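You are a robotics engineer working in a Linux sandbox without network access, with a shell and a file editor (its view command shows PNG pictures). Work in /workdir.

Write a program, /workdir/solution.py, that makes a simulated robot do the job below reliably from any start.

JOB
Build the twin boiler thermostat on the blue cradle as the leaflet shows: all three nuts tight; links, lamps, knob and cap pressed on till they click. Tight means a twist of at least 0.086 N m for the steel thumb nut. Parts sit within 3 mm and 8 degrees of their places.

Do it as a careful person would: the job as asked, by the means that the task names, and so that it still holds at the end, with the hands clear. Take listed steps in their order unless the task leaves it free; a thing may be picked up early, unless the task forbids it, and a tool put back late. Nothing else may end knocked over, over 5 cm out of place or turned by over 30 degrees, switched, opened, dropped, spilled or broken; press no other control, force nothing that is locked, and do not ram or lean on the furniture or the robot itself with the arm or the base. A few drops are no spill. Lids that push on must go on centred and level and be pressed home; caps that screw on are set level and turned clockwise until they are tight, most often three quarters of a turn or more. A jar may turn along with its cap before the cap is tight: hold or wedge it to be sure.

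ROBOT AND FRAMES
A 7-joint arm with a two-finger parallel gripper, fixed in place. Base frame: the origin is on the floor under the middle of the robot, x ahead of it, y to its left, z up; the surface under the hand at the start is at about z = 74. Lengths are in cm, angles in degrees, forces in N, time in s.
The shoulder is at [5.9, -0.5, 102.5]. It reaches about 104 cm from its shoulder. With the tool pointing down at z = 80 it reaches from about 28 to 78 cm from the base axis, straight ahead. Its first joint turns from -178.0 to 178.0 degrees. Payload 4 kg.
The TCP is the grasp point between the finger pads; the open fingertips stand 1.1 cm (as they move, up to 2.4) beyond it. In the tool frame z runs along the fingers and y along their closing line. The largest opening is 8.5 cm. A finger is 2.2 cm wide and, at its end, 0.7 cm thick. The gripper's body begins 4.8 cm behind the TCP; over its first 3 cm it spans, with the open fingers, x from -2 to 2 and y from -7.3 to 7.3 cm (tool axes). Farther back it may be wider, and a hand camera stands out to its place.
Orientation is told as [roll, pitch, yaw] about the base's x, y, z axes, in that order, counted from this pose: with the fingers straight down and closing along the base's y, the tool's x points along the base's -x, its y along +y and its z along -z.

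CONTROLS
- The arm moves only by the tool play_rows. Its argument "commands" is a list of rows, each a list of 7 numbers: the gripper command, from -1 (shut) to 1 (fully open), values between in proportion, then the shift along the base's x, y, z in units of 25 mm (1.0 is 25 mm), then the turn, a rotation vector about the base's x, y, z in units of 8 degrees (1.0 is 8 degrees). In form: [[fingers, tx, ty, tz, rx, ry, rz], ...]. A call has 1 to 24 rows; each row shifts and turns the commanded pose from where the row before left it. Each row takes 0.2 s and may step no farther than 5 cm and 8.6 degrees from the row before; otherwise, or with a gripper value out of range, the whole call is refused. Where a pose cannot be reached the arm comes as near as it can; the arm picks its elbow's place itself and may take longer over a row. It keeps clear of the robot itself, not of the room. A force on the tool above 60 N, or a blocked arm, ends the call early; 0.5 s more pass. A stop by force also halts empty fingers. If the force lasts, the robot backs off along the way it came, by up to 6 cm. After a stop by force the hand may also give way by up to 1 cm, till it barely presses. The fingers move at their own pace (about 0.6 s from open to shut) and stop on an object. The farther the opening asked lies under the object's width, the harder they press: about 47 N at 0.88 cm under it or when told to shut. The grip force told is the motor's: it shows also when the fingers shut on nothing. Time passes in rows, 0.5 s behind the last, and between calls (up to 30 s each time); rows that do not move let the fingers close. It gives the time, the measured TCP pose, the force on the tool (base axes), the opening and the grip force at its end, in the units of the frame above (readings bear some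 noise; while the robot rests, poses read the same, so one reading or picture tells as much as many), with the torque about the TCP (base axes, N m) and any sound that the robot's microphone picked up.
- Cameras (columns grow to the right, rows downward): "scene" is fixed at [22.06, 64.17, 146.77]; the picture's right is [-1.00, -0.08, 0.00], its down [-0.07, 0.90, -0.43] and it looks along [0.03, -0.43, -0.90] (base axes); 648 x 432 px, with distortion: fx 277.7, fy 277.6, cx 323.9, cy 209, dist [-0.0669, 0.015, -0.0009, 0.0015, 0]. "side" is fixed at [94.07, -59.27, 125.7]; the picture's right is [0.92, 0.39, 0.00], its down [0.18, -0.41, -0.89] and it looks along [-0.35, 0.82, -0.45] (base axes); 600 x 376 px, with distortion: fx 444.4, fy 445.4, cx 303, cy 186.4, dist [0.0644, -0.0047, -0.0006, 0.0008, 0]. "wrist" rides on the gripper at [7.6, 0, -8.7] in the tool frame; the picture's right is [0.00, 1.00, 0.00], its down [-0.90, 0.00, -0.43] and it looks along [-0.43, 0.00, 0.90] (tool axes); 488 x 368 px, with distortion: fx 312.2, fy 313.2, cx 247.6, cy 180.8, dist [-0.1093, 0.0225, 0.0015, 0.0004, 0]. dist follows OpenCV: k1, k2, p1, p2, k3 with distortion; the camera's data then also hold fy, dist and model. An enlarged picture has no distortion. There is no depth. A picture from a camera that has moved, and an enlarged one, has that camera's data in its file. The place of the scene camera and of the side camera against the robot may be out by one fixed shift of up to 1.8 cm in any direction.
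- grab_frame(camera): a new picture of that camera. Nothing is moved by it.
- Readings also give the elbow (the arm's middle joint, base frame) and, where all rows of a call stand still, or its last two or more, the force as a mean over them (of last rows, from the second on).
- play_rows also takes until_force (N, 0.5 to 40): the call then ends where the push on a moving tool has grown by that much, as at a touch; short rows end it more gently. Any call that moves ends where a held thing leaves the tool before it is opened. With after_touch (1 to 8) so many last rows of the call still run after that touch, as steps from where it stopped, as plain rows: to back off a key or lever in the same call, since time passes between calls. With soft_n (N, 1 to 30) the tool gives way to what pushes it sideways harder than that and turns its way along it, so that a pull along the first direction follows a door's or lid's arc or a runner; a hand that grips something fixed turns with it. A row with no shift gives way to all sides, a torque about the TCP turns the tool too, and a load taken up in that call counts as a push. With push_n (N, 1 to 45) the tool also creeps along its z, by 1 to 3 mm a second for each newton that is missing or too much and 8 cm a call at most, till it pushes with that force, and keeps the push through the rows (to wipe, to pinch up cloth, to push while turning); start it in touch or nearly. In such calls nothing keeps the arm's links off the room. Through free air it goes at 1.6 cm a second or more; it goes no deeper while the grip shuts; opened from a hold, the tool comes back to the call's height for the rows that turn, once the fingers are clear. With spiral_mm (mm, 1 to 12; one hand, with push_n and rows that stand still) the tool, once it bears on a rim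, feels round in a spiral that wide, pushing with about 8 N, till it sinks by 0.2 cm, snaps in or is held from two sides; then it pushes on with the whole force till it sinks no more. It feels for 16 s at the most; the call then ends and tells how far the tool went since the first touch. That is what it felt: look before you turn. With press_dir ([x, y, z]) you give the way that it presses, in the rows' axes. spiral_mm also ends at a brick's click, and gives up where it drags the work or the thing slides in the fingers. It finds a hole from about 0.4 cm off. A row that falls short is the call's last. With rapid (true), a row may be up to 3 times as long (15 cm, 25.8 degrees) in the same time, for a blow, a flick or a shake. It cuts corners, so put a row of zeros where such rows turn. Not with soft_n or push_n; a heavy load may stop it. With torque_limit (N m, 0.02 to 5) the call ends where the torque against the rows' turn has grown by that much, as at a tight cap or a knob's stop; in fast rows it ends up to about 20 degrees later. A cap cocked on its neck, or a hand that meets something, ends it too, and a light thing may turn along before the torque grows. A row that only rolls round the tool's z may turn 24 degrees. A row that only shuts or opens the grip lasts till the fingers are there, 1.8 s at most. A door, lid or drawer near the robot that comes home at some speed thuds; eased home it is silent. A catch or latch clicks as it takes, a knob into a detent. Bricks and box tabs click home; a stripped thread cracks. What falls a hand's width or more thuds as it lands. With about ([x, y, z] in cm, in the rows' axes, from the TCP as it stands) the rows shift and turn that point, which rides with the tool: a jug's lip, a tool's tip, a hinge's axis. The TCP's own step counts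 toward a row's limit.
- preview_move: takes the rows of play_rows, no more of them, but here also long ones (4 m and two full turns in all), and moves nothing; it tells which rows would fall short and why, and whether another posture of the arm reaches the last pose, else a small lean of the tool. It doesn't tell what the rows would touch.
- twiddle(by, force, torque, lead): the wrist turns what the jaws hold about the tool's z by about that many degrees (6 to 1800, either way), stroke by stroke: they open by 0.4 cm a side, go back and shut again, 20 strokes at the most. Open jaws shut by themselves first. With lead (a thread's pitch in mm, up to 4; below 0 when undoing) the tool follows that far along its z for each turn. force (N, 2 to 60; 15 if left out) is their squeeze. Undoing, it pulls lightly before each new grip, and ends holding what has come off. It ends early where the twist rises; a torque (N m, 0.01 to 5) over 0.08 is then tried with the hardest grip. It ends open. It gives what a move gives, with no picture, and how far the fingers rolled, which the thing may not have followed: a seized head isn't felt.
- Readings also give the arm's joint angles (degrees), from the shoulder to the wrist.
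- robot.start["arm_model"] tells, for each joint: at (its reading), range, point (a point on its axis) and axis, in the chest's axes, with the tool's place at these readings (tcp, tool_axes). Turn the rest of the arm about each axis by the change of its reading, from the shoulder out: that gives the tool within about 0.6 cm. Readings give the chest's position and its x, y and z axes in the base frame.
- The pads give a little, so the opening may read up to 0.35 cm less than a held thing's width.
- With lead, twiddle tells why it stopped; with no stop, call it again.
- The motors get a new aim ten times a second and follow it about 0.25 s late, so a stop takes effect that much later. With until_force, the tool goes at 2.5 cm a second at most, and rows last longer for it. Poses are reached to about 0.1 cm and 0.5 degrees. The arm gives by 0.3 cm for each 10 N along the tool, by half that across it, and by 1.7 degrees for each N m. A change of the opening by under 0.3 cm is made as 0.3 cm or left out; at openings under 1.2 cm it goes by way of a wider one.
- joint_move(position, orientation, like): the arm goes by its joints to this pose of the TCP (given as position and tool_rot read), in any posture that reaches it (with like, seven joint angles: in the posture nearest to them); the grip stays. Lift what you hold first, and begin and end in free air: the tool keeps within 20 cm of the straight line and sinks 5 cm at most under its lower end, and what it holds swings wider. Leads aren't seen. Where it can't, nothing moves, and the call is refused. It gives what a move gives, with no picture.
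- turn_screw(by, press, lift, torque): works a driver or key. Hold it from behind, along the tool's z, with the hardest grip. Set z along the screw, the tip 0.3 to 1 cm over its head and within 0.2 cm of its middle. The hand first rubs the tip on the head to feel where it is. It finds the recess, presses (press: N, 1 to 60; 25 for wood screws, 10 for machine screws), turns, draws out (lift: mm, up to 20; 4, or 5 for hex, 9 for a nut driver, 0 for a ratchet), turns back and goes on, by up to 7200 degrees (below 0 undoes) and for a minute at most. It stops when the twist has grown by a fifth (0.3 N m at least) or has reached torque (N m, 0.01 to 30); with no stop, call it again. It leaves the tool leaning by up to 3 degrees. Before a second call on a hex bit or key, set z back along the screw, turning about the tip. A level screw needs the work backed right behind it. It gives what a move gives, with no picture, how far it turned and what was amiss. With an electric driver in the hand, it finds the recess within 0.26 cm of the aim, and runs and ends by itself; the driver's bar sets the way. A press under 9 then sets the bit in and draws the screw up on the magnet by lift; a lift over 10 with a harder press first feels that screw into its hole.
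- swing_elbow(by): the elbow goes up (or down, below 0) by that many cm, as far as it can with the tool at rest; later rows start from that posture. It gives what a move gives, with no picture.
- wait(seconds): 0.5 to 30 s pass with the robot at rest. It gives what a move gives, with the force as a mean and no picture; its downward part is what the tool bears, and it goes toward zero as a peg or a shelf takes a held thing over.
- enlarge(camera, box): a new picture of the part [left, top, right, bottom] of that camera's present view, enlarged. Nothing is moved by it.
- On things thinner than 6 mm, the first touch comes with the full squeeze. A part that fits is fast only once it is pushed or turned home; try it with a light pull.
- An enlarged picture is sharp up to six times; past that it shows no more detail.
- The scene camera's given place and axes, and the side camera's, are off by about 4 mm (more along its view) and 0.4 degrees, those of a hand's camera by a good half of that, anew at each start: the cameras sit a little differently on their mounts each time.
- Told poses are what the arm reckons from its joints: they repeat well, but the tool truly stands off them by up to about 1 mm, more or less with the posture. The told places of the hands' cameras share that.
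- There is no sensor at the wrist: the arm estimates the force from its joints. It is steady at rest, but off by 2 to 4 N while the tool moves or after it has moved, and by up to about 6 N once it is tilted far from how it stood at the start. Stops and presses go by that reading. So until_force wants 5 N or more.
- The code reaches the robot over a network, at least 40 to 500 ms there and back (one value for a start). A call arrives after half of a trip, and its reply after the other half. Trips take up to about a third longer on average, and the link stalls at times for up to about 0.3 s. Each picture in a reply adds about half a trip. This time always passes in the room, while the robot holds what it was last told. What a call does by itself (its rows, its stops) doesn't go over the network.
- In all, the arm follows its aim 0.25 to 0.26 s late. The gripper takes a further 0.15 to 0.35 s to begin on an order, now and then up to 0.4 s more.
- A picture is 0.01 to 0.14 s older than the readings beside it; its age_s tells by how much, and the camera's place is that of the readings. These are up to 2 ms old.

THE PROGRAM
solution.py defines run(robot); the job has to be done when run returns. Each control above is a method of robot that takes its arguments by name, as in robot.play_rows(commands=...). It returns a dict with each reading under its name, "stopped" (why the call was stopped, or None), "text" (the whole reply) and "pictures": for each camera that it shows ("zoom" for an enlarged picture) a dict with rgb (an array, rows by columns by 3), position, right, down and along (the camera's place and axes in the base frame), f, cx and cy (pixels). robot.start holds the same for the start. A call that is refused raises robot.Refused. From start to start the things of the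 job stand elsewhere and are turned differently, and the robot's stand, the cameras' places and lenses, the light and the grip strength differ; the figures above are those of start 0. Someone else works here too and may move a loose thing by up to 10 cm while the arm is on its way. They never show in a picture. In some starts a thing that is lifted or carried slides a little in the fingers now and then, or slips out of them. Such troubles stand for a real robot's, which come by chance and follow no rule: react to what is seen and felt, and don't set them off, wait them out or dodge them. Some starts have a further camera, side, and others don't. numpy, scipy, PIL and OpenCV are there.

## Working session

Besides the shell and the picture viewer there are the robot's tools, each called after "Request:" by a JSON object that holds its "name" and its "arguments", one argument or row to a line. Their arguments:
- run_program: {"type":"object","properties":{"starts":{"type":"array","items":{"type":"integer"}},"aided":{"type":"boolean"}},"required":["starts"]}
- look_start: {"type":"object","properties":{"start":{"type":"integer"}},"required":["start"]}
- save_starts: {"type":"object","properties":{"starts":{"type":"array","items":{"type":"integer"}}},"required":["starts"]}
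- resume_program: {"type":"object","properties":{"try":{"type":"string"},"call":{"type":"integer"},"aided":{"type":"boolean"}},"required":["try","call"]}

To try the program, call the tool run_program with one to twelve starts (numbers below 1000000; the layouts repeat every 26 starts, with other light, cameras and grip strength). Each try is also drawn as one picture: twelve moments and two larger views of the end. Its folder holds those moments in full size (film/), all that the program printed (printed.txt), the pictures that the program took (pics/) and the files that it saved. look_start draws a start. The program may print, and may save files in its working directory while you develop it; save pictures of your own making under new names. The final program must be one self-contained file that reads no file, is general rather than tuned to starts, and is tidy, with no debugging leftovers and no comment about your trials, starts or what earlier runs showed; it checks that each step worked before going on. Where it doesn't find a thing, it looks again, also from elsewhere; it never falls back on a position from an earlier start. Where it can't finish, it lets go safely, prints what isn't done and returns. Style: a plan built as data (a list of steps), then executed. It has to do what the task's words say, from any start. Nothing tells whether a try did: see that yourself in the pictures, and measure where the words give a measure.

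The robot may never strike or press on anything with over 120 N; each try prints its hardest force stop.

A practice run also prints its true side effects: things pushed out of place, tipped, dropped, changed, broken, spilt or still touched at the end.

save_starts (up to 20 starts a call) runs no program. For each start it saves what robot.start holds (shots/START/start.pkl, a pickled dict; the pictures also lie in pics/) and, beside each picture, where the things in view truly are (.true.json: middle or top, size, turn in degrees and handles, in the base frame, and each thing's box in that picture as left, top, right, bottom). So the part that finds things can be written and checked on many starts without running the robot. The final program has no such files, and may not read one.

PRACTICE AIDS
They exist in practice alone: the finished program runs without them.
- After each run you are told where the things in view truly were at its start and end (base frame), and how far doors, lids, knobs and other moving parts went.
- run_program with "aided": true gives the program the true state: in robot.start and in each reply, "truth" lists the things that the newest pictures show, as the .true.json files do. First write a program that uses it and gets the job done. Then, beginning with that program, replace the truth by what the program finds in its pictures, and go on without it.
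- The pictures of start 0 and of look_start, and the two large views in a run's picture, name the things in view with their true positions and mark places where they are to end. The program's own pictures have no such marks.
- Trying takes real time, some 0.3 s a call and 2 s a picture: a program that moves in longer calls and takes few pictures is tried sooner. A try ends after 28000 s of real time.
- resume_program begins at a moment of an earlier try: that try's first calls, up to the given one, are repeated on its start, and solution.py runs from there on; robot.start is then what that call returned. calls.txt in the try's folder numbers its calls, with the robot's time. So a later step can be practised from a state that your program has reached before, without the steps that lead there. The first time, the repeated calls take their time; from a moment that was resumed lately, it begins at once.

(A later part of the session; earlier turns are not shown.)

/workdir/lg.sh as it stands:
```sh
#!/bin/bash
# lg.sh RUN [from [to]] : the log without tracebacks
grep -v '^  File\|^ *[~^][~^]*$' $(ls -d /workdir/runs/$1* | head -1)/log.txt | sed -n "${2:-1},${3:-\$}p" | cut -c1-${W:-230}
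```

Request:
{"name": "run_program", "arguments": {
  "starts": [4,7,10,11,15,16,18,19]
}}

```text
start 4: the program ran to its end; ended at 1292 s after 589 calls; force stops 0; side effects: none; picture: runs/026_start4/film.png
truly, at the start (base frame, cm): back plate middle [24.5, 53.8, 77.7], turned -49.0 degrees; brass immersion sleeve middle [64.3, 51.2, 77.0], turned 117.0 degrees; brass immersion sleeve middle [49.5, 48.1, 77.8], turned 33.0 degrees; control thermostat middle [18.0, 72.2, 75.7], turned -22.0 degrees; safety limiter middle [42.5, 43.4, 76.1], turned -79.0 degrees; clamp bar middle [26.2, 65.8, 74.4], turned -72.0 degrees; terminal block middle [65.1, 29.2, 75.7], turned -45.0 degrees; cable gland middle [72.8, 21.7, 75.4], turned -45.0 degrees; terminal block middle [68.7, 25.7, 75.7], turned -45.0 degrees; cable gland middle [76.7, 17.8, 75.4], turned -45.0 degrees; housing hood middle [74.3, 37.1, 76.8], turned 146.0 degrees; link plug middle [60.6, 24.6, 75.1], turned -45.0 degrees; link plug middle [64.1, 21.0, 75.1], turned -45.0 degrees; steel thumb nut middle [58.3, 20.2, 74.9], turned -45.0 degrees; steel thumb nut middle [62.3, 16.3, 74.9], turned -45.0 degrees; steel thumb nut middle [66.2, 12.4, 74.9], turned -45.0 degrees
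truly, at the end (base frame, cm): back plate middle [52.3, 45.2, 83.9], turned -45.0 degrees; brass immersion sleeve middle [50.3, 47.3, 79.0], turned 20.0 degrees; brass immersion sleeve middle [54.4, 43.2, 79.0], turned 15.0 degrees; control thermostat middle [50.3, 47.3, 82.6], turned 135.0 degrees; safety limiter middle [54.4, 43.3, 82.5], turned -45.0 degrees; clamp bar middle [52.3, 45.3, 85.1], turned -45.0 degrees; terminal block middle [47.1, 50.6, 82.5], turned -45.0 degrees; cable gland middle [45.4, 52.3, 82.2], turned 135.0 degrees; terminal block middle [57.6, 39.9, 82.5], turned -45.0 degrees; cable gland middle [59.3, 38.2, 82.2], turned -45.0 degrees; housing hood middle [52.3, 45.3, 84.0], turned -45.0 degrees; link plug middle [47.1, 50.6, 83.8], turned -44.0 degrees; link plug middle [57.6, 39.9, 83.8], turned -46.0 degrees; steel thumb nut middle [52.3, 45.2, 86.0], turned -80.0 degrees; steel thumb nut middle [48.3, 49.3, 87.3], turned 61.0 degrees; steel thumb nut middle [56.4, 41.2, 87.3], turned -115.0 degrees
real 1732 s, calls 589

start 7: the program ran to its end; ended at 1368 s after 580 calls; force stops 0; side effects: none; picture: runs/026_start7/film.png
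truly, at the start (base frame, cm): back plate middle [20.1, 56.7, 77.7], turned 30.0 degrees; brass immersion sleeve middle [52.2, 57.6, 77.0], turned 104.0 degrees; brass immersion sleeve middle [39.0, 37.1, 77.0], turned 62.0 degrees; control thermostat middle [22.3, 51.2, 76.1], turned 43.0 degrees; safety limiter middle [55.7, 37.2, 76.5], turned 53.0 degrees; clamp bar middle [57.6, 52.5, 74.4], turned 146.0 degrees; terminal block middle [61.9, 22.6, 75.7], turned -47.0 degrees; cable gland middle [69.1, 14.8, 75.4], turned -47.0 degrees; terminal block middle [65.3, 19.0, 75.7], turned -47.0 degrees; cable gland middle [72.9, 10.7, 75.4], turned -47.0 degrees; housing hood middle [75.0, 31.7, 76.8], turned -18.0 degrees; link plug middle [57.1, 18.2, 75.1], turned -47.0 degrees; link plug middle [60.5, 14.5, 75.1], turned -47.0 degrees; steel thumb nut middle [54.7, 13.9, 74.9], turned -47.0 degrees; steel thumb nut middle [58.4, 9.9, 74.9], turned -47.0 degrees; steel thumb nut middle [62.1, 5.8, 74.9], turned -47.0 degrees
truly, at the end (base frame, cm): back plate middle [52.3, 38.2, 83.9], turned -45.0 degrees; brass immersion sleeve middle [54.4, 36.3, 79.0], turned 15.0 degrees; brass immersion sleeve middle [50.3, 40.4, 79.0], turned 135.0 degrees; control thermostat middle [50.3, 40.4, 82.6], turned 135.0 degrees; safety limiter middle [54.4, 36.3, 82.5], turned -45.0 degrees; clamp bar middle [52.3, 38.3, 85.1], turned 135.0 degrees; terminal block middle [47.0, 43.6, 82.5], turned 135.0 degrees; cable gland middle [45.3, 45.3, 82.2], turned 135.0 degrees; terminal block middle [57.6, 33.0, 82.5], turned -45.0 degrees; cable gland middle [59.3, 31.3, 82.2], turned -45.0 degrees; housing hood middle [52.3, 38.3, 84.0], turned -45.0 degrees; link plug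 middle [47.0, 43.6, 83.8], turned -45.0 degrees; link plug middle [57.6, 33.0, 83.8], turned -45.0 degrees; steel thumb nut middle [52.3, 38.2, 86.0], turned -66.0 degrees; steel thumb nut middle [48.3, 42.3, 87.3], turned 57.0 degrees; steel thumb nut middle [56.4, 34.2, 87.3], turned -114.0 degrees
control thermostat: the control slipped out of the fingers
real 1835 s, calls 580

start 10: the program ran to its end; ended at 1285 s after 590 calls; force stops 0; side effects: none; picture: runs/026_start10/film.png
truly, at the start (base frame, cm): back plate middle [29.7, 31.2, 77.7], turned -161.0 degrees; brass immersion sleeve middle [38.5, 19.1, 77.0], turned 121.0 degrees; brass immersion sleeve middle [49.7, 23.9, 77.8], turned -8.0 degrees; control thermostat middle [56.3, 53.6, 75.7], turned 51.0 degrees; safety limiter middle [23.9, 64.0, 76.1], turned 20.0 degrees; clamp bar middle [57.0, 33.2, 74.4], turned 80.0 degrees; terminal block middle [61.0, 8.5, 75.7], turned -41.0 degrees; cable gland middle [69.1, 1.5, 75.4], turned -41.0 degrees; terminal block middle [64.8, 5.3, 75.7], turned -41.0 degrees; cable gland middle [73.2, -2.1, 75.4], turned -41.0 degrees; housing hood middle [84.7, 5.3, 76.8], turned -58.0 degrees; link plug middle [56.7, 3.6, 75.1], turned -41.0 degrees; link plug middle [60.5, 0.4, 75.1], turned -41.0 degrees; steel thumb nut middle [54.8, -0.9, 74.9], turned -41.0 degrees; steel thumb nut middle [58.9, -4.5, 74.9], turned -41.0 degrees; steel thumb nut middle [63.0, -8.1, 74.9], turned -41.0 degrees
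truly, at the end (base frame, cm): back plate middle [52.3, 24.1, 83.9], turned 135.0 degrees; brass immersion sleeve middle [50.3, 26.3, 79.0], turned -159.0 degrees; brass immersion sleeve middle [54.4, 22.1, 79.0], turned 134.0 degrees; control thermostat middle [50.3, 26.3, 82.6], turned -45.0 degrees; safety limiter middle [54.5, 22.1, 82.5], turned -45.0 degrees; clamp bar middle [52.3, 24.2, 85.1], turned 135.0 degrees; terminal block middle [47.0, 29.4, 82.5], turned -45.0 degrees; cable gland middle [45.3, 31.1, 82.2], turned 135.0 degrees; terminal block middle [57.6, 18.8, 82.5], turned -45.0 degrees; cable gland middle [59.3, 17.1, 82.2], turned -45.0 degrees; housing hood middle [52.4, 24.2, 84.0], turned -45.0 degrees; link plug middle [47.0, 29.4, 83.8], turned -45.0 degrees; link plug middle [57.6, 18.8, 83.8], turned -44.0 degrees; steel thumb nut middle [52.3, 24.1, 86.0], turned -84.0 degrees; steel thumb nut middle [48.3, 28.1, 87.3], turned -53.0 degrees; steel thumb nut middle [56.4, 20.1, 87.3], turned -101.0 degrees
real 1763 s, calls 590

start 11: the program ran to its end; ended at 1568 s after 604 calls; force stops 0; side effects: none; picture: runs/026_start11/film.png
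truly, at the start (base frame, cm): back plate middle [29.4, 30.6, 77.7], turned -48.0 degrees; brass immersion sleeve middle [40.2, 22.2, 77.0], turned 28.0 degrees; brass immersion sleeve middle [56.6, 23.7, 77.8], turned -3.0 degrees; control thermostat middle [38.5, 73.5, 75.7], turned -121.0 degrees; safety limiter middle [55.3, 40.2, 76.1], turned 78.0 degrees; clamp bar middle [46.6, 24.4, 74.4], turned 134.0 degrees; terminal block middle [65.4, 12.5, 75.7], turned -44.0 degrees; cable gland middle [73.1, 5.0, 75.4], turned -44.0 degrees; terminal block middle [69.0, 9.0, 75.7], turned -44.0 degrees; cable gland middle [77.1, 1.2, 75.4], turned -44.0 degrees; housing hood middle [69.0, 27.1, 76.8], turned 123.0 degrees; link plug middle [60.9, 7.8, 75.1], turned -44.0 degrees; link plug middle [64.5, 4.3, 75.1], turned -44.0 degrees; steel thumb nut middle [58.7, 3.4, 74.9], turned -44.0 degrees; steel thumb nut middle [62.7, -0.5, 74.9], turned -44.0 degrees; steel thumb nut middle [66.6, -4.3, 74.9], turned -44.0 degrees
truly, at the end (base frame, cm): back plate middle [55.9, 27.6, 83.9], turned -45.0 degrees; brass immersion sleeve middle [53.9, 29.7, 79.0], turned 75.0 degrees; brass immersion sleeve middle [58.0, 25.7, 79.0], turned 135.0 degrees; control thermostat middle [53.9, 29.7, 82.6], turned -45.0 degrees; safety limiter middle [58.0, 25.7, 82.5], turned -45.0 degrees; clamp bar middle [55.9, 27.7, 85.1], turned 135.0 degrees; terminal block middle [50.5, 33.0, 82.5], turned -45.0 degrees; cable gland middle [48.8, 34.7, 82.2], turned 135.0 degrees; terminal block middle [61.2, 22.4, 82.5], turned -45.0 degrees; cable gland middle [62.9, 20.7, 82.2], turned -45.0 degrees; housing hood middle [55.9, 27.7, 84.0], turned -45.0 degrees; link plug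 middle [50.5, 33.0, 83.8], turned -45.0 degrees; link plug middle [61.2, 22.4, 83.8], turned -45.0 degrees; steel thumb nut middle [55.9, 27.6, 86.0], turned -90.0 degrees; steel thumb nut middle [51.8, 31.6, 87.3], turned -53.0 degrees; steel thumb nut middle [59.9, 23.6, 87.3], turned -115.0 degrees
left gland: the gland slipped out of the fingers
real 1957 s, calls 604

start 15: the program ran to its end; ended at 1574 s after 674 calls; force stops 0; side effects: none; picture: runs/026_start15/film.png
truly, at the start (base frame, cm): back plate middle [14.2, 49.8, 77.7], turned 124.0 degrees; brass immersion sleeve middle [45.8, 50.7, 77.0], turned -111.0 degrees; brass immersion sleeve middle [29.3, 76.7, 75.1], turned -65.0 degrees; control thermostat middle [26.4, 47.5, 76.1], turned 41.0 degrees; safety limiter middle [27.1, 63.5, 75.7], turned -67.0 degrees; clamp bar middle [27.5, 53.1, 74.4], turned -35.0 degrees; terminal block middle [59.5, 20.1, 75.7], turned -46.0 degrees; cable gland middle [66.9, 12.3, 75.4], turned -46.0 degrees; terminal block middle [62.9, 16.5, 75.7], turned -46.0 degrees; cable gland middle [70.7, 8.4, 75.4], turned -46.0 degrees; housing hood middle [60.8, 35.4, 76.8], turned -56.0 degrees; link plug middle [54.8, 15.6, 75.1], turned -46.0 degrees; link plug middle [58.2, 11.9, 75.1], turned -46.0 degrees; steel thumb nut middle [52.4, 11.2, 74.9], turned -46.0 degrees; steel thumb nut middle [56.2, 7.2, 74.9], turned -46.0 degrees; steel thumb nut middle [60.1, 3.3, 74.9], turned -46.0 degrees
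truly, at the end (base frame, cm): back plate middle [45.3, 38.2, 83.9], turned 135.0 degrees; brass immersion sleeve middle [43.2, 40.3, 79.0], turned -45.0 degrees; control thermostat middle [43.2, 40.3, 82.6], turned -45.0 degrees; safety limiter middle [47.4, 36.3, 82.5], turned 135.0 degrees; clamp bar middle [45.3, 38.3, 85.1], turned -45.0 degrees; terminal block middle [40.0, 43.6, 82.5], turned -45.0 degrees; cable gland middle [38.3, 45.3, 82.2], turned 135.0 degrees; terminal block middle [50.5, 33.0, 82.5], turned -45.0 degrees; cable gland middle [52.3, 31.3, 82.2], turned -45.0 degrees; housing hood middle [45.3, 38.4, 84.0], turned -45.0 degrees; link plug middle [40.0, 43.6, 83.8], turned -45.0 degrees; link plug middle [50.5, 33.0, 83.8], turned -45.0 degrees; steel thumb nut middle [45.3, 38.2, 86.0], turned -158.0 degrees; steel thumb nut middle [41.2, 42.3, 87.3], turned 131.0 degrees; steel thumb nut middle [49.3, 34.2, 87.3], turned 128.0 degrees; setting knob middle [43.2, 40.3, 87.9], turned -44.0 degrees
right sleeve: the sleeve slipped out of the fingers
left gland: the gland slipped out of the fingers
real 1918 s, calls 674

start 16: the program ran to its end; ended at 1264 s after 557 calls; force stops 0; side effects: none; picture: runs/026_start16/film.png
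truly, at the start (base frame, cm): back plate middle [36.8, 33.9, 77.7], turned -69.0 degrees; brass immersion sleeve middle [45.3, 51.4, 77.0], turned -23.0 degrees; brass immersion sleeve middle [51.0, 26.8, 77.0], turned 49.0 degrees; control thermostat middle [31.2, 74.3, 75.7], turned 38.0 degrees; safety limiter middle [26.6, 49.2, 76.1], turned -159.0 degrees; clamp bar middle [27.0, 64.9, 74.4], turned -157.0 degrees; terminal block middle [70.4, 14.9, 75.7], turned -47.0 degrees; cable gland middle [77.7, 7.0, 75.4], turned -47.0 degrees; terminal block middle [73.8, 11.2, 75.7], turned -47.0 degrees; cable gland middle [81.4, 2.9, 75.4], turned -47.0 degrees; housing hood middle [91.8, 22.5, 76.8], turned 169.0 degrees; link plug middle [65.6, 10.4, 75.1], turned -47.0 degrees; link plug middle [69.0, 6.8, 75.1], turned -47.0 degrees; steel thumb nut middle [63.2, 6.2, 74.9], turned -47.0 degrees; steel thumb nut middle [66.9, 2.1, 74.9], turned -47.0 degrees; steel thumb nut middle [70.6, -1.9, 74.9], turned -47.0 degrees
truly, at the end (base frame, cm): back plate middle [59.4, 31.2, 83.9], turned -45.0 degrees; brass immersion sleeve middle [61.4, 29.1, 79.0], turned 74.0 degrees; brass immersion sleeve middle [57.4, 33.3, 79.0], turned 135.0 degrees; control thermostat middle [57.4, 33.3, 82.6], turned -45.0 degrees; safety limiter middle [61.5, 29.2, 82.5], turned -45.0 degrees; clamp bar middle [59.4, 31.2, 85.1], turned 134.0 degrees; terminal block middle [54.1, 36.5, 82.5], turned 135.0 degrees; cable gland middle [52.3, 38.2, 82.2], turned 135.0 degrees; terminal block middle [64.7, 25.9, 82.5], turned -45.0 degrees; cable gland middle [66.4, 24.2, 82.2], turned -45.0 degrees; housing hood middle [59.4, 31.2, 84.0], turned -45.0 degrees; link plug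 middle [54.1, 36.5, 83.8], turned -45.0 degrees; link plug middle [64.7, 25.9, 83.8], turned -46.0 degrees; steel thumb nut middle [59.4, 31.2, 86.0], turned -82.0 degrees; steel thumb nut middle [55.4, 35.2, 87.3], turned -56.0 degrees; steel thumb nut middle [63.4, 27.1, 87.3], turned -89.0 degrees
right link: the link is not where it was
right nut: the nut does not sit in its place
real 1659 s, calls 557

start 18: the program ran to its end; ended at 1308 s after 574 calls; force stops 0; side effects: none; picture: runs/026_start18/film.png
truly, at the start (base frame, cm): back plate middle [18.9, 33.2, 77.7], turned -45.0 degrees; brass immersion sleeve middle [27.1, 60.7, 77.0], turned -67.0 degrees; brass immersion sleeve middle [34.0, 38.3, 77.0], turned -98.0 degrees; control thermostat middle [18.0, 54.9, 75.7], turned -60.0 degrees; safety limiter middle [45.9, 17.3, 76.1], turned -11.0 degrees; clamp bar middle [19.9, 61.8, 74.4], turned -122.0 degrees; terminal block middle [65.2, 10.0, 75.7], turned -49.0 degrees; cable gland middle [72.2, 1.9, 75.4], turned -49.0 degrees; terminal block middle [68.5, 6.2, 75.7], turned -49.0 degrees; cable gland middle [75.8, -2.2, 75.4], turned -49.0 degrees; housing hood middle [64.9, 27.0, 76.8], turned -37.0 degrees; link plug middle [60.3, 5.8, 75.1], turned -49.0 degrees; link plug middle [63.5, 2.0, 75.1], turned -49.0 degrees; steel thumb nut middle [57.7, 1.6, 74.9], turned -49.0 degrees; steel thumb nut middle [61.3, -2.6, 74.9], turned -49.0 degrees; steel thumb nut middle [64.9, -6.8, 74.9], turned -49.0 degrees
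truly, at the end (base frame, cm): back plate middle [48.8, 27.6, 83.9], turned -45.0 degrees; brass immersion sleeve middle [50.9, 25.7, 79.0], turned 15.0 degrees; brass immersion sleeve middle [46.8, 29.8, 79.0], turned -45.0 degrees; control thermostat middle [46.8, 29.8, 82.6], turned 135.0 degrees; safety limiter middle [50.9, 25.7, 82.5], turned 135.0 degrees; clamp bar middle [48.8, 27.7, 85.1], turned -45.0 degrees; terminal block middle [43.5, 33.0, 82.5], turned 135.0 degrees; cable gland middle [41.8, 34.7, 82.2], turned 135.0 degrees; terminal block middle [54.1, 22.4, 82.5], turned -45.0 degrees; cable gland middle [55.8, 20.7, 82.2], turned -45.0 degrees; housing hood middle [48.8, 27.7, 84.0], turned -45.0 degrees; link plug middle [43.5, 33.0, 83.8], turned -45.0 degrees; link plug middle [54.1, 22.4, 83.8], turned -45.0 degrees; steel thumb nut middle [48.8, 27.6, 86.0], turned -81.0 degrees; steel thumb nut middle [44.8, 31.7, 87.3], turned -116.0 degrees; steel thumb nut middle [52.8, 23.6, 87.3], turned -54.0 degrees
real 1816 s, calls 574

start 19: the program ran to its end; ended at 1385 s after 546 calls; force stops 0; side effects: none; picture: runs/026_start19/film.png
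truly, at the start (base frame, cm): back plate middle [7.4, 65.5, 77.7], turned 62.0 degrees; brass immersion sleeve middle [19.4, 43.6, 77.0], turned 135.0 degrees; brass immersion sleeve middle [23.2, 76.4, 77.0], turned 125.0 degrees; control thermostat middle [37.0, 24.0, 75.7], turned 99.0 degrees; safety limiter middle [36.9, 35.4, 75.7], turned 86.0 degrees; clamp bar middle [27.7, 36.1, 74.4], turned 39.0 degrees; terminal block middle [61.2, 22.8, 75.7], turned -55.0 degrees; cable gland middle [67.3, 14.0, 75.4], turned -55.0 degrees; terminal block middle [64.1, 18.7, 75.7], turned -55.0 degrees; cable gland middle [70.5, 9.5, 75.4], turned -55.0 degrees; housing hood middle [83.2, 37.4, 76.8], turned -147.0 degrees; link plug middle [55.9, 19.1, 75.1], turned -55.0 degrees; link plug middle [58.7, 15.0, 75.1], turned -55.0 degrees; steel thumb nut middle [52.9, 15.2, 74.9], turned -55.0 degrees; steel thumb nut middle [56.0, 10.6, 74.9], turned -55.0 degrees; steel thumb nut middle [59.2, 6.1, 74.9], turned -55.0 degrees
truly, at the end (base frame, cm): back plate middle [45.3, 38.2, 83.9], turned 135.0 degrees; brass immersion sleeve middle [43.2, 40.4, 79.0], turned -165.0 degrees; brass immersion sleeve middle [47.3, 36.3, 79.0], turned 15.0 degrees; control thermostat middle [43.3, 40.4, 82.6], turned 135.0 degrees; safety limiter middle [47.4, 36.3, 82.5], turned -45.0 degrees; clamp bar middle [45.3, 38.3, 85.1], turned 135.0 degrees; terminal block middle [40.0, 43.6, 82.5], turned -45.0 degrees; cable gland middle [38.3, 45.3, 82.2], turned 135.0 degrees; terminal block middle [50.6, 33.0, 82.5], turned 135.0 degrees; cable gland middle [52.3, 31.3, 82.2], turned -45.0 degrees; housing hood middle [45.3, 38.3, 84.0], turned -45.0 degrees; link plug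 middle [40.0, 43.6, 83.8], turned -44.0 degrees; link plug middle [50.6, 33.0, 83.8], turned -45.0 degrees; steel thumb nut middle [45.3, 38.2, 86.0], turned 99.0 degrees; steel thumb nut middle [41.2, 42.3, 87.3], turned 131.0 degrees; steel thumb nut middle [49.3, 34.2, 87.3], turned -117.0 degrees
real 1802 s, calls 546
```

```bash
cd /workdir && ls && wc -l src/* && cat build.sh sl.sh && ls runs 2>/dev/null | tail -20
```

```text
all.sh
build.sh
det.py
dev
dev_common.py
lg.sh
mont.py
pics
plan_t.py
res.sh
runs
shots
sl.sh
solution.py
src
start0
t.py
t1.py
v.png
v2.png
xb.sh
   250 src/a_geometry.py
   158 src/b1_parts.py
   141 src/b2_kinds.py
   255 src/c1_vision.py
   191 src/c2_finding.py
   213 src/d_arm.py
   380 src/e_planning.py
    30 src/f_plan.py
   183 src/g_senses.py
   185 src/h_handling.py
   154 src/i_builder.py
  2140 total
#!/bin/bash
# ./build.sh            -> final solution.py
# ./build.sh "dict(..)" [extra.py] -> with the dev tail
cd /workdir
cat src/*.py > solution.py
if [ -n "$1" ]; then printf '\n\nDEV = %s\n' "$1" >> solution.py; cat dev/tail.py $2 >> solution.py; fi
python3 -c "import ast;ast.parse(open('solution.py').read())"
#!/bin/bash
# sl.sh RUN FROMSTATE TOSTATE [all] : short log between two steps
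F='^ *#[0-9]* play [0-9]*  t\|^ *> \(carry\|take\|bring\)\|^ *! \(carry\|take\|bring\)'; [ -n "$4" ] && F='^ *> \(carry\|bring\)\|^ *! \(carry\|take\|bring\)'
W=400 /workdir/lg.sh $1 | awk "/^ *STATE $2 /,/^ *STATE $3 /" | grep -v "$F" | sed "s/^ *//; s/ e \[[^]]*\]//; s/stopped in row//; s/{'until_force': \([0-9]*\)}/uf\1/; s/{'push_n'[^}]*}/SPIRAL/; s/{'by'[^}]*}//; s/the tool went since the first touch//; s/{'position'[^}]*}//; s/; the commanded pose.*//; s/  */ /g" | cut -c1-${W:-170}
021_start2
021_start6
022_start1
022_start13
022_start2
022_start6
023_start17
024_start21
025_start0
025_start12
025_start21
025_start5
026_start10
026_start11
026_start15
026_start16
026_start18
026_start19
026_start4
026_start7
```

```bash
cd /workdir && cat src/a_geometry.py src/b1_parts.py
```

```text
import functools
import itertools
from collections import namedtuple

import cv2
import numpy as np
from scipy.spatial import ConvexHull
from scipy.spatial.transform import Rotation

# ---------------------------------------------------------------------------------------------
# Poses (4 x 4 matrices, cm) and shapes (unions of convex solids)
# ---------------------------------------------------------------------------------------------
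X, Y, Z = np.eye(3)


def unit(v):
    v = np.asarray(v, float)
    return v / np.maximum(np.linalg.norm(v, axis=-1, keepdims=True), 1e-12)


def norm(v):
    return float(np.linalg.norm(v))


def pose(rot=None, at=(0, 0, 0)):
    T = np.eye(4)
    T[:3, 3] = at
    if rot is not None:
        T[:3, :3] = rot
    return T


def shift(x=0.0, y=0.0, z=0.0):
    return pose(at=(x, y, z))


def turn(axis, degrees):
    return pose(cv2.Rodrigues(unit(axis) * np.radians(degrees))[0])


def inv(T):
    return pose(T[:3, :3].T, -T[:3, :3].T @ T[:3, 3])


def apply(T, points):
    """Points moved by one pose, or by each of many."""
    if T.ndim == 2:
        return np.asarray(points) @ T[:3, :3].T + T[:3, 3]
    return points @ T[..., :3, :3].swapaxes(-1, -2) + T[..., None, :3, 3]


def moved(T, by):
    return pose(T[:3, :3], T[:3, 3] + by)


def distance(A, B):
    return norm(A[:3, 3] - B[:3, 3])


def turn_between(A, B):
    """The rotation vector (degrees, outer axes) that takes A's orientation to B's."""
    return Rotation.from_matrix(B[:3, :3] @ A[:3, :3].T).as_rotvec(degrees=True)


def stepped(T, steps, axes, pivot):
    """T after each step: a shift along the axes and a rotation vector about them, through the pivot."""
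    steps = np.atleast_2d(steps)
    R = Rotation.from_rotvec(steps[:, 3:] @ axes.T, degrees=True).as_matrix()
    poses = np.tile(np.eye(4), (len(steps), 1, 1))
    poses[:, :3, :3] = R @ T[:3, :3]
    poses[:, :3, 3] = R @ (T[:3, 3] - pivot) + pivot + steps[:, :3] @ axes.T
    return poses


def spun(T, rotvec, about):
    """T turned by a rotation vector (degrees, outer axes) about a point."""
    R = cv2.Rodrigues(np.radians(np.asarray(rotvec, float)))[0]
    return pose(R @ T[:3, :3], R @ (T[:3, 3] - about) + about)


def swing(a, b):
    """The smallest rotation vector (degrees) that takes direction a to direction b."""
    axis = np.cross(a, b)
    if norm(axis) < 1e-6 and np.dot(a, b) < 0:
        axis = np.cross(a, X if abs(a[0]) < 0.9 else Y)
    return unit(axis) * angle(a, b)


def angle(a, b):
    return float(np.degrees(np.arccos(np.clip(np.dot(unit(a), unit(b)), -1, 1))))


def heading(v):
    return float(np.degrees(np.arctan2(v[1], v[0])))


def wrap(degrees, period=360.0):
    return (degrees + period / 2) % period - period / 2


class Solid:
    """A convex solid lofted through rings of points, each counter-clockwise about the loft.

    A bevelled solid has a core, whose edges run along the middle of the bevels.
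    """

    def __init__(self, colour, rings, core=None):
        self.colour, self.core = colour, core
        self.rings = rings = np.asarray(rings, float)
        after = np.roll(rings, -1, axis=1)
        sides = unit(np.cross((after - rings)[:-1] + (after - rings)[1:],
                              np.diff(rings + after, axis=0)))
        cap = np.broadcast_to(unit(np.cross(rings[0], after[0]).sum(0)), rings[:1].shape)
        faces = np.concatenate([-cap, sides, cap])
        self.edges = np.concatenate([
            np.stack([rings, after, faces[:-1], faces[1:]], 2).reshape(-1, 4, 3),
            np.stack([rings[:-1], rings[1:], np.roll(sides, 1, axis=1), sides], 2).reshape(-1, 4, 3)])
        self.points = rings.reshape(-1, 3)
        normals = np.concatenate([-cap[0, :1], cap[0, :1], sides.reshape(-1, 3)])
        self.planes = np.c_[normals, (normals @ self.points.T).max(1)]

    def placed(self, T):
        return Solid(self.colour, apply(T, self.rings), self.core and self.core.placed(T))


def block(colour, xs, ys, zs, bevel=0.0):
    """A box; a single number stands for a range that is symmetric about zero."""
    (x0, x1), (y0, y1), (z0, z1) = [sorted(r) if np.ndim(r) else (-r, r) for r in (xs, ys, zs)]

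    def ring(z, inset, cut=0.0):
        a, b, c, d = x0 + inset, x1 - inset, y0 + inset, y1 - inset
        if not cut:
            return [(a, c, z), (b, c, z), (b, d, z), (a, d, z)]
        return [(a + cut, c, z), (b - cut, c, z), (b, c + cut, z), (b, d - cut, z),
                (b - cut, d, z), (a + cut, d, z), (a, d - cut, z), (a, c + cut, z)]

    core = Solid(colour, [ring(z0 + bevel / 2, bevel / 2), ring(z1 - bevel / 2, bevel / 2)])
    if not bevel:
        return core
    return Solid(colour, [ring(z0, bevel, 0.002), ring(z0 + bevel, 0, bevel),
                          ring(z1 - bevel, 0, bevel), ring(z1, bevel, 0.002)], core)


def circle(radius, z, at=(0, 0), sides=20, phase=0.0):
    """A round outline, or with 12 sides or fewer a polygon with its corners on that radius."""
    t = np.arange(sides) * 2 * np.pi / sides + np.radians(phase)
    if sides > 12:
        radius = radius * (1 + (np.pi / sides) ** 2 / 3)
    return np.c_[at[0] + radius * np.cos(t), at[1] + radius * np.sin(t), np.full(sides, z)]


def rod(colour, profile, at=(0, 0), sides=20, phase=0.0):
    """A solid of revolution about z from (radius, z) pairs."""
    return Solid(colour, [circle(r, z, at, sides, phase) for r, z in profile])


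def mark(outline, normal=Z):
    """The edges of a hole or a print on a face."""
    outline = np.asarray(outline, float)
    normals = np.broadcast_to(np.asarray(normal, float), outline.shape)
    return np.stack([outline, np.roll(outline, -1, axis=0), normals, normals], 1)


class Shape:
    """Solids, with the edges that a camera can see and the planes that bound them."""

    def __init__(self, solids, marks=(), faint=()):
        self.solids = list(solids) + list(faint)
        groups = [(s.edges, 1.0, 0.0 if s.core else 1.0) for s in solids]
        groups += [(s.core.edges, 0.0, 0.3) for s in solids if s.core] + [(m, 0.0, 1.0) for m in marks]
        self.edges = np.concatenate([g[0] for g in groups])
        self.rim_weight, self.face_weight = (
            np.concatenate([np.full(len(g[0]), g[k]) for g in groups]) for k in (1, 2))
        bend = (self.edges[:, 2] * self.edges[:, 3]).sum(1)
        self.face_weight[(bend > np.cos(np.radians(52))) & (self.rim_weight > 0)] = 0
        self.planes = np.concatenate([s.planes for s in self.solids]).astype(np.float32)
        self.first_plane = np.cumsum([0] + [len(s.planes) for s in self.solids[:-1]])
        self.points = np.concatenate([s.points for s in self.solids])
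        self.low, self.high = self.points.min(0), self.points.max(0)
        self.middle = (self.low + self.high) / 2
        self.radius = np.linalg.norm(self.points - self.middle, axis=1).max()

    def skin(self):
        """Points spread over the outer surface, with their normals and colours."""
        hulls = [ConvexHull(s.points) for s in self.solids]
        corners = np.concatenate([h.points[h.simplices] for h in hulls])
        normals = np.concatenate([h.equations[:, :3] for h in hulls])
        colours = np.concatenate([[s.colour] * len(h.simplices) for s, h in zip(self.solids, hulls)])
        areas = np.linalg.norm(np.cross(corners[:, 1] - corners[:, 0], corners[:, 2] - corners[:, 0]), axis=1)
        for colour in set(colours):
            areas[colours == colour] /= np.sqrt(areas[colours == colour].sum())
        dice = np.random.default_rng(0)
        k = dice.choice(len(areas), 1200, p=areas / areas.sum())
        points = np.einsum("nc,nci->ni", dice.dirichlet([1, 1, 1], len(k)), corners[k])
        outer = self.distance(points + 0.01 * normals[k]) > 0
        return points[outer], normals[k][outer], colours[k][outer]

    def wire(self):
        """Points along all edges, close enough together to show where the shape meets another."""
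        a, b = self.edges[:, 0], self.edges[:, 1]
        counts = (np.linalg.norm(b - a, axis=1) / 0.3).astype(int) + 1
        points = np.concatenate([np.linspace(p, q, n + 1) for p, q, n in zip(a, b, counts)])
        return points[np.unique((points / 0.15).round(), axis=0, return_index=True)[1]]

    def hides(self, T, points, eye, skin=0.02):
        """Which points are hidden from the eye by this shape at pose T."""
        back = inv(T)
        points, eye = apply(back, points), apply(back, eye)
        rays = eye - points
        share = np.clip(((self.middle - points) * rays).sum(1) / (rays * rays).sum(1), 0, 1)
        near = np.linalg.norm(points + share[:, None] * rays - self.middle, axis=1) < self.radius
        hidden = np.zeros(len(points), bool)
        if near.any():
            room = self.planes[:, 3:] - skin - self.planes[:, :3] @ points[near].T.astype(np.float32)
            rate = self.planes[:, :3] @ rays[near].T.astype(np.float32)
            cross = room / np.where(rate == 0, 1e-9, rate)
            enter = np.maximum.reduceat(np.where(rate < 0, cross, 0), self.first_plane)
            leave = np.minimum.reduceat(np.where(rate >= 0, cross, 1), self.first_plane)
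            hidden[near] = (np.maximum(enter, 0) < np.minimum(leave, 1)).any(0)
        return hidden

    def distance(self, points):
        """The distance of points (own frame) from the surface; near corners it comes out less."""
        beyond = self.planes[:, :3] @ points.T.astype(np.float32) - self.planes[:, 3:]
        return np.maximum.reduceat(beyond, self.first_plane).min(0)


def gap(one, other, far=1.0):
    """The room between two (shape, pose) pairs, up to far."""
    if norm(apply(one[1], one[0].middle) - apply(other[1], other[0].middle)) < one[0].radius + other[0].radius + far:
        for (a, A), (b, B) in ((one, other), (other, one)):
            T = inv(B) @ A
            corners = apply(T, a.points)
            if (corners.min(0) > b.high + far).any() or (corners.max(0) < b.low - far).any():
                break
            points = apply(T, a.wire)
            points = points[((points > b.low - far) & (points < b.high + far)).all(1)]
            far = min(far, b.distance(points).min()) if len(points) else far
    return float(far)


def spaced(points, apart, most):
    """The indices of the first points that lie that far apart."""
    kept, free = [], np.ones(len(points), bool)
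    while free.any() and len(kept) < most:
        kept.append(int(free.argmax()))
        free &= np.linalg.norm(points - points[kept[-1]], axis=1) > apart
    return kept
# ---------------------------------------------------------------------------------------------
# The things on the bench and the hand. x runs along the cradle, z up from a thing's seat.
# ---------------------------------------------------------------------------------------------
TABLE = 74.0
BOTH = (-1, 1)
CORNERS = list(itertools.product(BOTH, BOTH))


def loft(colour, sections):
    """A solid through rectangles, given with rising z as (z, x range, y range)."""
    return Solid(colour, [block(colour, xs, ys, (z, z + 1)).rings[0] for z, xs, ys in sections])


def fingertip(opening):
    """How far the fingertips stand beyond the TCP."""
    return np.sqrt(5.75 ** 2 - (opening / 2 - 0.57) ** 2) - 3.37


def pads(opening):
    tip = fingertip(opening)
    arc = [(0.61 + 0.49 * np.cos(a), tip - 0.49 + 0.49 * np.sin(a)) for a in np.radians(range(0, 91, 30))]
    face = [(-1.1, tip - 3.75)] + [(-x, z) for x, z in arc] + arc[::-1] + [(1.1, tip - 3.75)]
    pad = Solid("dark", [[(x, opening / 2 + y, z) for x, z in face] for y in (0.02, 0.68)])
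    return [pad, pad.placed(turn(Z, 180))]


def fingers(opening):
    """The fingers behind their pads, and the palm."""
    tip, gap = fingertip(opening), opening / 2
    crank = np.radians(33.3) - np.arcsin((gap - 0.57) / 5.75)
    knee, knee_z = 3.76 + 3.17 * np.cos(crank), 3.17 * np.sin(crank) - 8.39
    finger = [loft("black", [(tip - 4.9, 1.1, (gap + 0.2, gap + 3.1)), (tip - 0.65, 0.75, (gap + 0.6, gap + 1.3))]),
              loft("black", [(-9.5, 1.95, (0.7, knee - 0.5)), (knee_z, 1.95, (0.7, knee)),
                             (tip - 3.9, 1.45, (gap + 0.15, gap + 2.7))])]
    palm = loft("black", [(-10.4, 1.95, 4.2), (-7.2, 1.95, 4.2), (-4.85, 1.9, 1.8)])
    return finger + [s.placed(turn(Z, 180)) for s in finger] + [palm]


WRIST = [rod("black", [(4.5, -35), (4.5, -14), (4.0, -10.2)], sides=10),
         block("black", (-5.4, -2.9), 1.7, (-12.3, -8.4)), block("white", (0, 8), 4.6, (-17.2, -13.4)),
         loft("black", [(-13.0, (3, 8), 1.0), (-10.3, (6.2, 10.0), 2.4), (-8.2, (7.7, 8.9), 2.4)])]


@functools.lru_cache(maxsize=None)
def hand_shape(opening, with_pads=True, with_wrist=True):
    return Shape(fingers(opening) + pads(opening) * with_pads + WRIST * with_wrist)


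def cradle_shape():
    solids = [block("blue", 12.02, 4.04, (0, 0.8), 0.12)]
    for s in BOTH:
        solids += [block("blue", (8.0 * s, 9.25 * s), 3.0, (0.7, 5.48)),
                   block("white", (6.68 * s, 10.87 * s), 3.55, (5.43, 6.2))]
    for s, t in CORNERS:
        solids += [block("black", (10.3 * s, 10.86 * s), (1.57 * t, 3.56 * t), (6.18, 6.88)),
                   block("black", (8.94 * s, 10.4 * s), (2.98 * t, 3.56 * t), (6.18, 6.88))]
    return Shape(solids)


def rack_shape():
    walls = [block("wood", (x - 0.5, x + 0.5), 2.55, (0.3, 5.4)) for x in (-13.9, -5.7, 13.9)]
    holes = [(-12, 0.51), (-8, 0.51), (-3.6, 0.62), (0.8, 0.62), (5.8, 0.34), (11.6, 0.34)]
    return Shape([block("wood", 14.42, 2.6, (5.3, 6.18)), block("wood", 14.4, 3.5, (0, 0.4))],
                 [mark(circle(r, 6.18, (x, 0))) for x, r in holes], walls)


def tray_shape():
    return Shape([block("red", 14.43, 9.93, (0, 0.4))]
                 + [block("red", 14.43, (9.08 * s, 9.93 * s), (0.3, 1.35)) for s in BOTH]
                 + [block("red", (13.6 * s, 14.43 * s), 9.93, (0.3, 1.35)) for s in BOTH])


def leaflet_shape():
    return Shape([block("white", 20.9, (0, 0.3), (0, 30.0)).placed(turn(X, -30)),
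                  block("white", 20.9, (0.2, 19.0), (0, 0.2))])


def stud(x, radius, shoulder, top):
    return [rod("steel", [(radius, 0.9), (radius, shoulder)], (x, 0), 16),
            rod("steel", [(0.247, shoulder - 0.1), (0.247, top - 0.148), (0.153, top)], (x, 0), 16)]


def plate_shape():
    low = [block("dark", (x * s - 0.12, x * s + 0.12), 1.5, (0.9, 2.2)) for x in (1.03, 4.77) for s in BOTH]
    for s, t in CORNERS:
        low += [block("dark", (6.54 * s, 8.54 * s), (1.35 * t, 2.11 * t), (0.9, 1.48)),
                block("dark", (8.835 * s, 9.635 * s), (1.24 * t, 1.86 * t), (0.9, 2.4))]
    return Shape([block("dark", 10.17, 2.888, (0, 0.972))] + stud(0, 0.357, 4.4, 6.105)
                 + stud(-5.71, 0.4, 6.2, 7.4) + stud(5.71, 0.4, 6.2, 7.4),
                 [mark(circle(0.683, 0.972, (2.9 * s, 0))) for s in BOTH], low)


def sleeve_shape():
    return Shape([rod("brass", [(0.5, 0), (0.59, 0.12), (0.59, 5.3)]),
                  rod("brass", [(0.993, 5.2), (0.993, 6.04), (0.948, 6.08)], sides=6)],
                 [mark(circle(0.507, 6.08, sides=6))])


def gland_shape():
    round_parts = [rod("black", [(0.534, -0.666), (0.688, -0.52), (0.688, 0)]),
                   rod("black", [(1.163, 0), (1.163, 0.952)], sides=6, phase=30),
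                   rod("black", [(0.895, 0.5), (0.895, 1.642), (0.743, 1.932), (0.38, 2.052)])]
    level = shift(z=1) @ turn(Y, 90)
    return Shape([block("black", 0.145, 1.493, (0, 2.0), 0.05)] + [s.placed(level) for s in round_parts],
                 [mark(apply(level, circle(0.38, 2.052, sides=14)), X)])


def terminal_shape():
    pins = [rod("brass", [(0.2, 1.0), (0.2, 2.49), (0.11, 2.6)], (0, 0.7 * s), 14) for s in BOTH]
    ports = [mark(apply(shift(0.708 * s, y, 0.99) @ turn(Y, 90), circle(0.25, 0, sides=14)), s * X)
             for s in BOTH for y in (-1.1, 0, 1.1)]
    return Shape([block("white", 0.708, 1.806, (0, 1.8), 0.1)] + pins,
                 ports + [mark(circle(0.186, 1.8, (0, 1.5 * s), 14)) for s in BOTH])


def thermostat_shape(colour, stem):
    return Shape([block(colour, 1.7, 2.1, (0, 2.2), 0.11), block("steel", 1.5, 2.15, (2.2, 2.6), 0.04),
                  rod("copper", [(0.18, -4.95), (0.295, -4.8), (0.295, 0.1)], sides=16)] + stem)


def hood_shape():
    holes = [(-8.2, 0.51), (-5.7, 0.29), (-2.9, 0.38), (2.9, 0.568), (5.7, 0.29), (8.2, 0.51)]
    label = [(-3.9, -2.9, 1.7), (3.9, -2.9, 1.7), (3.9, -2.9, 3.87), (-3.9, -2.9, 3.87)]
    rings = [rod(colour, [(1.14, 5.58), (1.14, 5.602)], (x, 0)) for colour, x in (("green", -8.2), ("red", 8.2))]
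    mouth = [(9.9, 2.6, 0), (-9.9, 2.6, 0), (-9.9, -2.6, 0), (9.9, -2.6, 0)]
    return Shape([block("white", 10.2, 2.9, (0, 5.6))] + rings,
                 [mark(circle(r, 5.602, (x, 0))) for x, r in holes] + [mark(label, -Y), mark(mouth, -Z)])


def lamp_shape(colour):
    return Shape([rod(colour, [(0.747, 0.33), (0.747, 1.19), (0.502, 1.44)]), rod("steel", [(0.75, 0), (0.75, 0.33)]),
                  rod("black", [(0.385, -1.07), (0.486, -0.97), (0.486, 0.1)])], [mark(circle(0.502, 1.44))])


def link_shape():
    seams = [mark([(0.54 * s, -1.3, 0.913), (0.54 * s, 1.3, 0.913)], s * X)[:1] for s in BOTH]
    return Shape([loft("orange", [(0, 0.54, 1.3), (1.47, 0.54, 1.3), (1.53, 0.48, 1.24)])], seams)


SHAPES = {
    "bench": Shape([block("bench", 60, (0, 70), (-3, 0))]),
    "cradle": cradle_shape(), "rack": rack_shape(), "tray": tray_shape(), "leaflet": leaflet_shape(),
    "plate": plate_shape(), "sleeve": sleeve_shape(), "gland": gland_shape(), "terminal": terminal_shape(),
    "link": link_shape(),
    "control": thermostat_shape("pink", [rod("brass", [(0.5, 2), (0.5, 3.42), (0.44, 3.48)]),
                                         rod("brass", [(0.3, 2), (0.3, 5.93), (0.2, 6.05)], sides=16)]),
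    "limiter": thermostat_shape("cream", [rod("steel", [(0.5, 2), (0.5, 5.4), (0.44, 5.46)]),
                                          rod("red", [(0.224, 5), (0.224, 5.93)], sides=14)]),
    "bar": Shape([block("brown", 4.4, 1.0, (0, 0.79))],
                 [mark(circle(r, z, (x, 0)), s * Z) for x, r in ((-2.9, 0.574), (0, 0.293), (2.9, 0.574))
                  for z, s in ((0, -1), (0.79, 1))]),
    "nut": Shape([rod("steel", [(0.71, 0), (0.765, 0.06), (0.765, 0.98)])],
                 [mark(circle(0.28, 0.98, sides=14)), mark(circle(0.28, 0, sides=14), -Z)]),
    "hood": hood_shape(), "green lamp": lamp_shape("green"), "red lamp": lamp_shape("red"),
    "knob": Shape([rod("navy", [(1.8, 0), (1.8, 0.247)], sides=28), rod("navy", [(1.19, 0.1), (1.19, 1.77), (1.0, 1.93)]),
                   rod("white", [(0.805, 1.91), (0.805, 1.932)])]),
    "cap": Shape([rod("black", [(0.887, 0), (0.887, 1.66), (0.678, 1.88)])], [mark(circle(0.678, 1.88))]),
}
```

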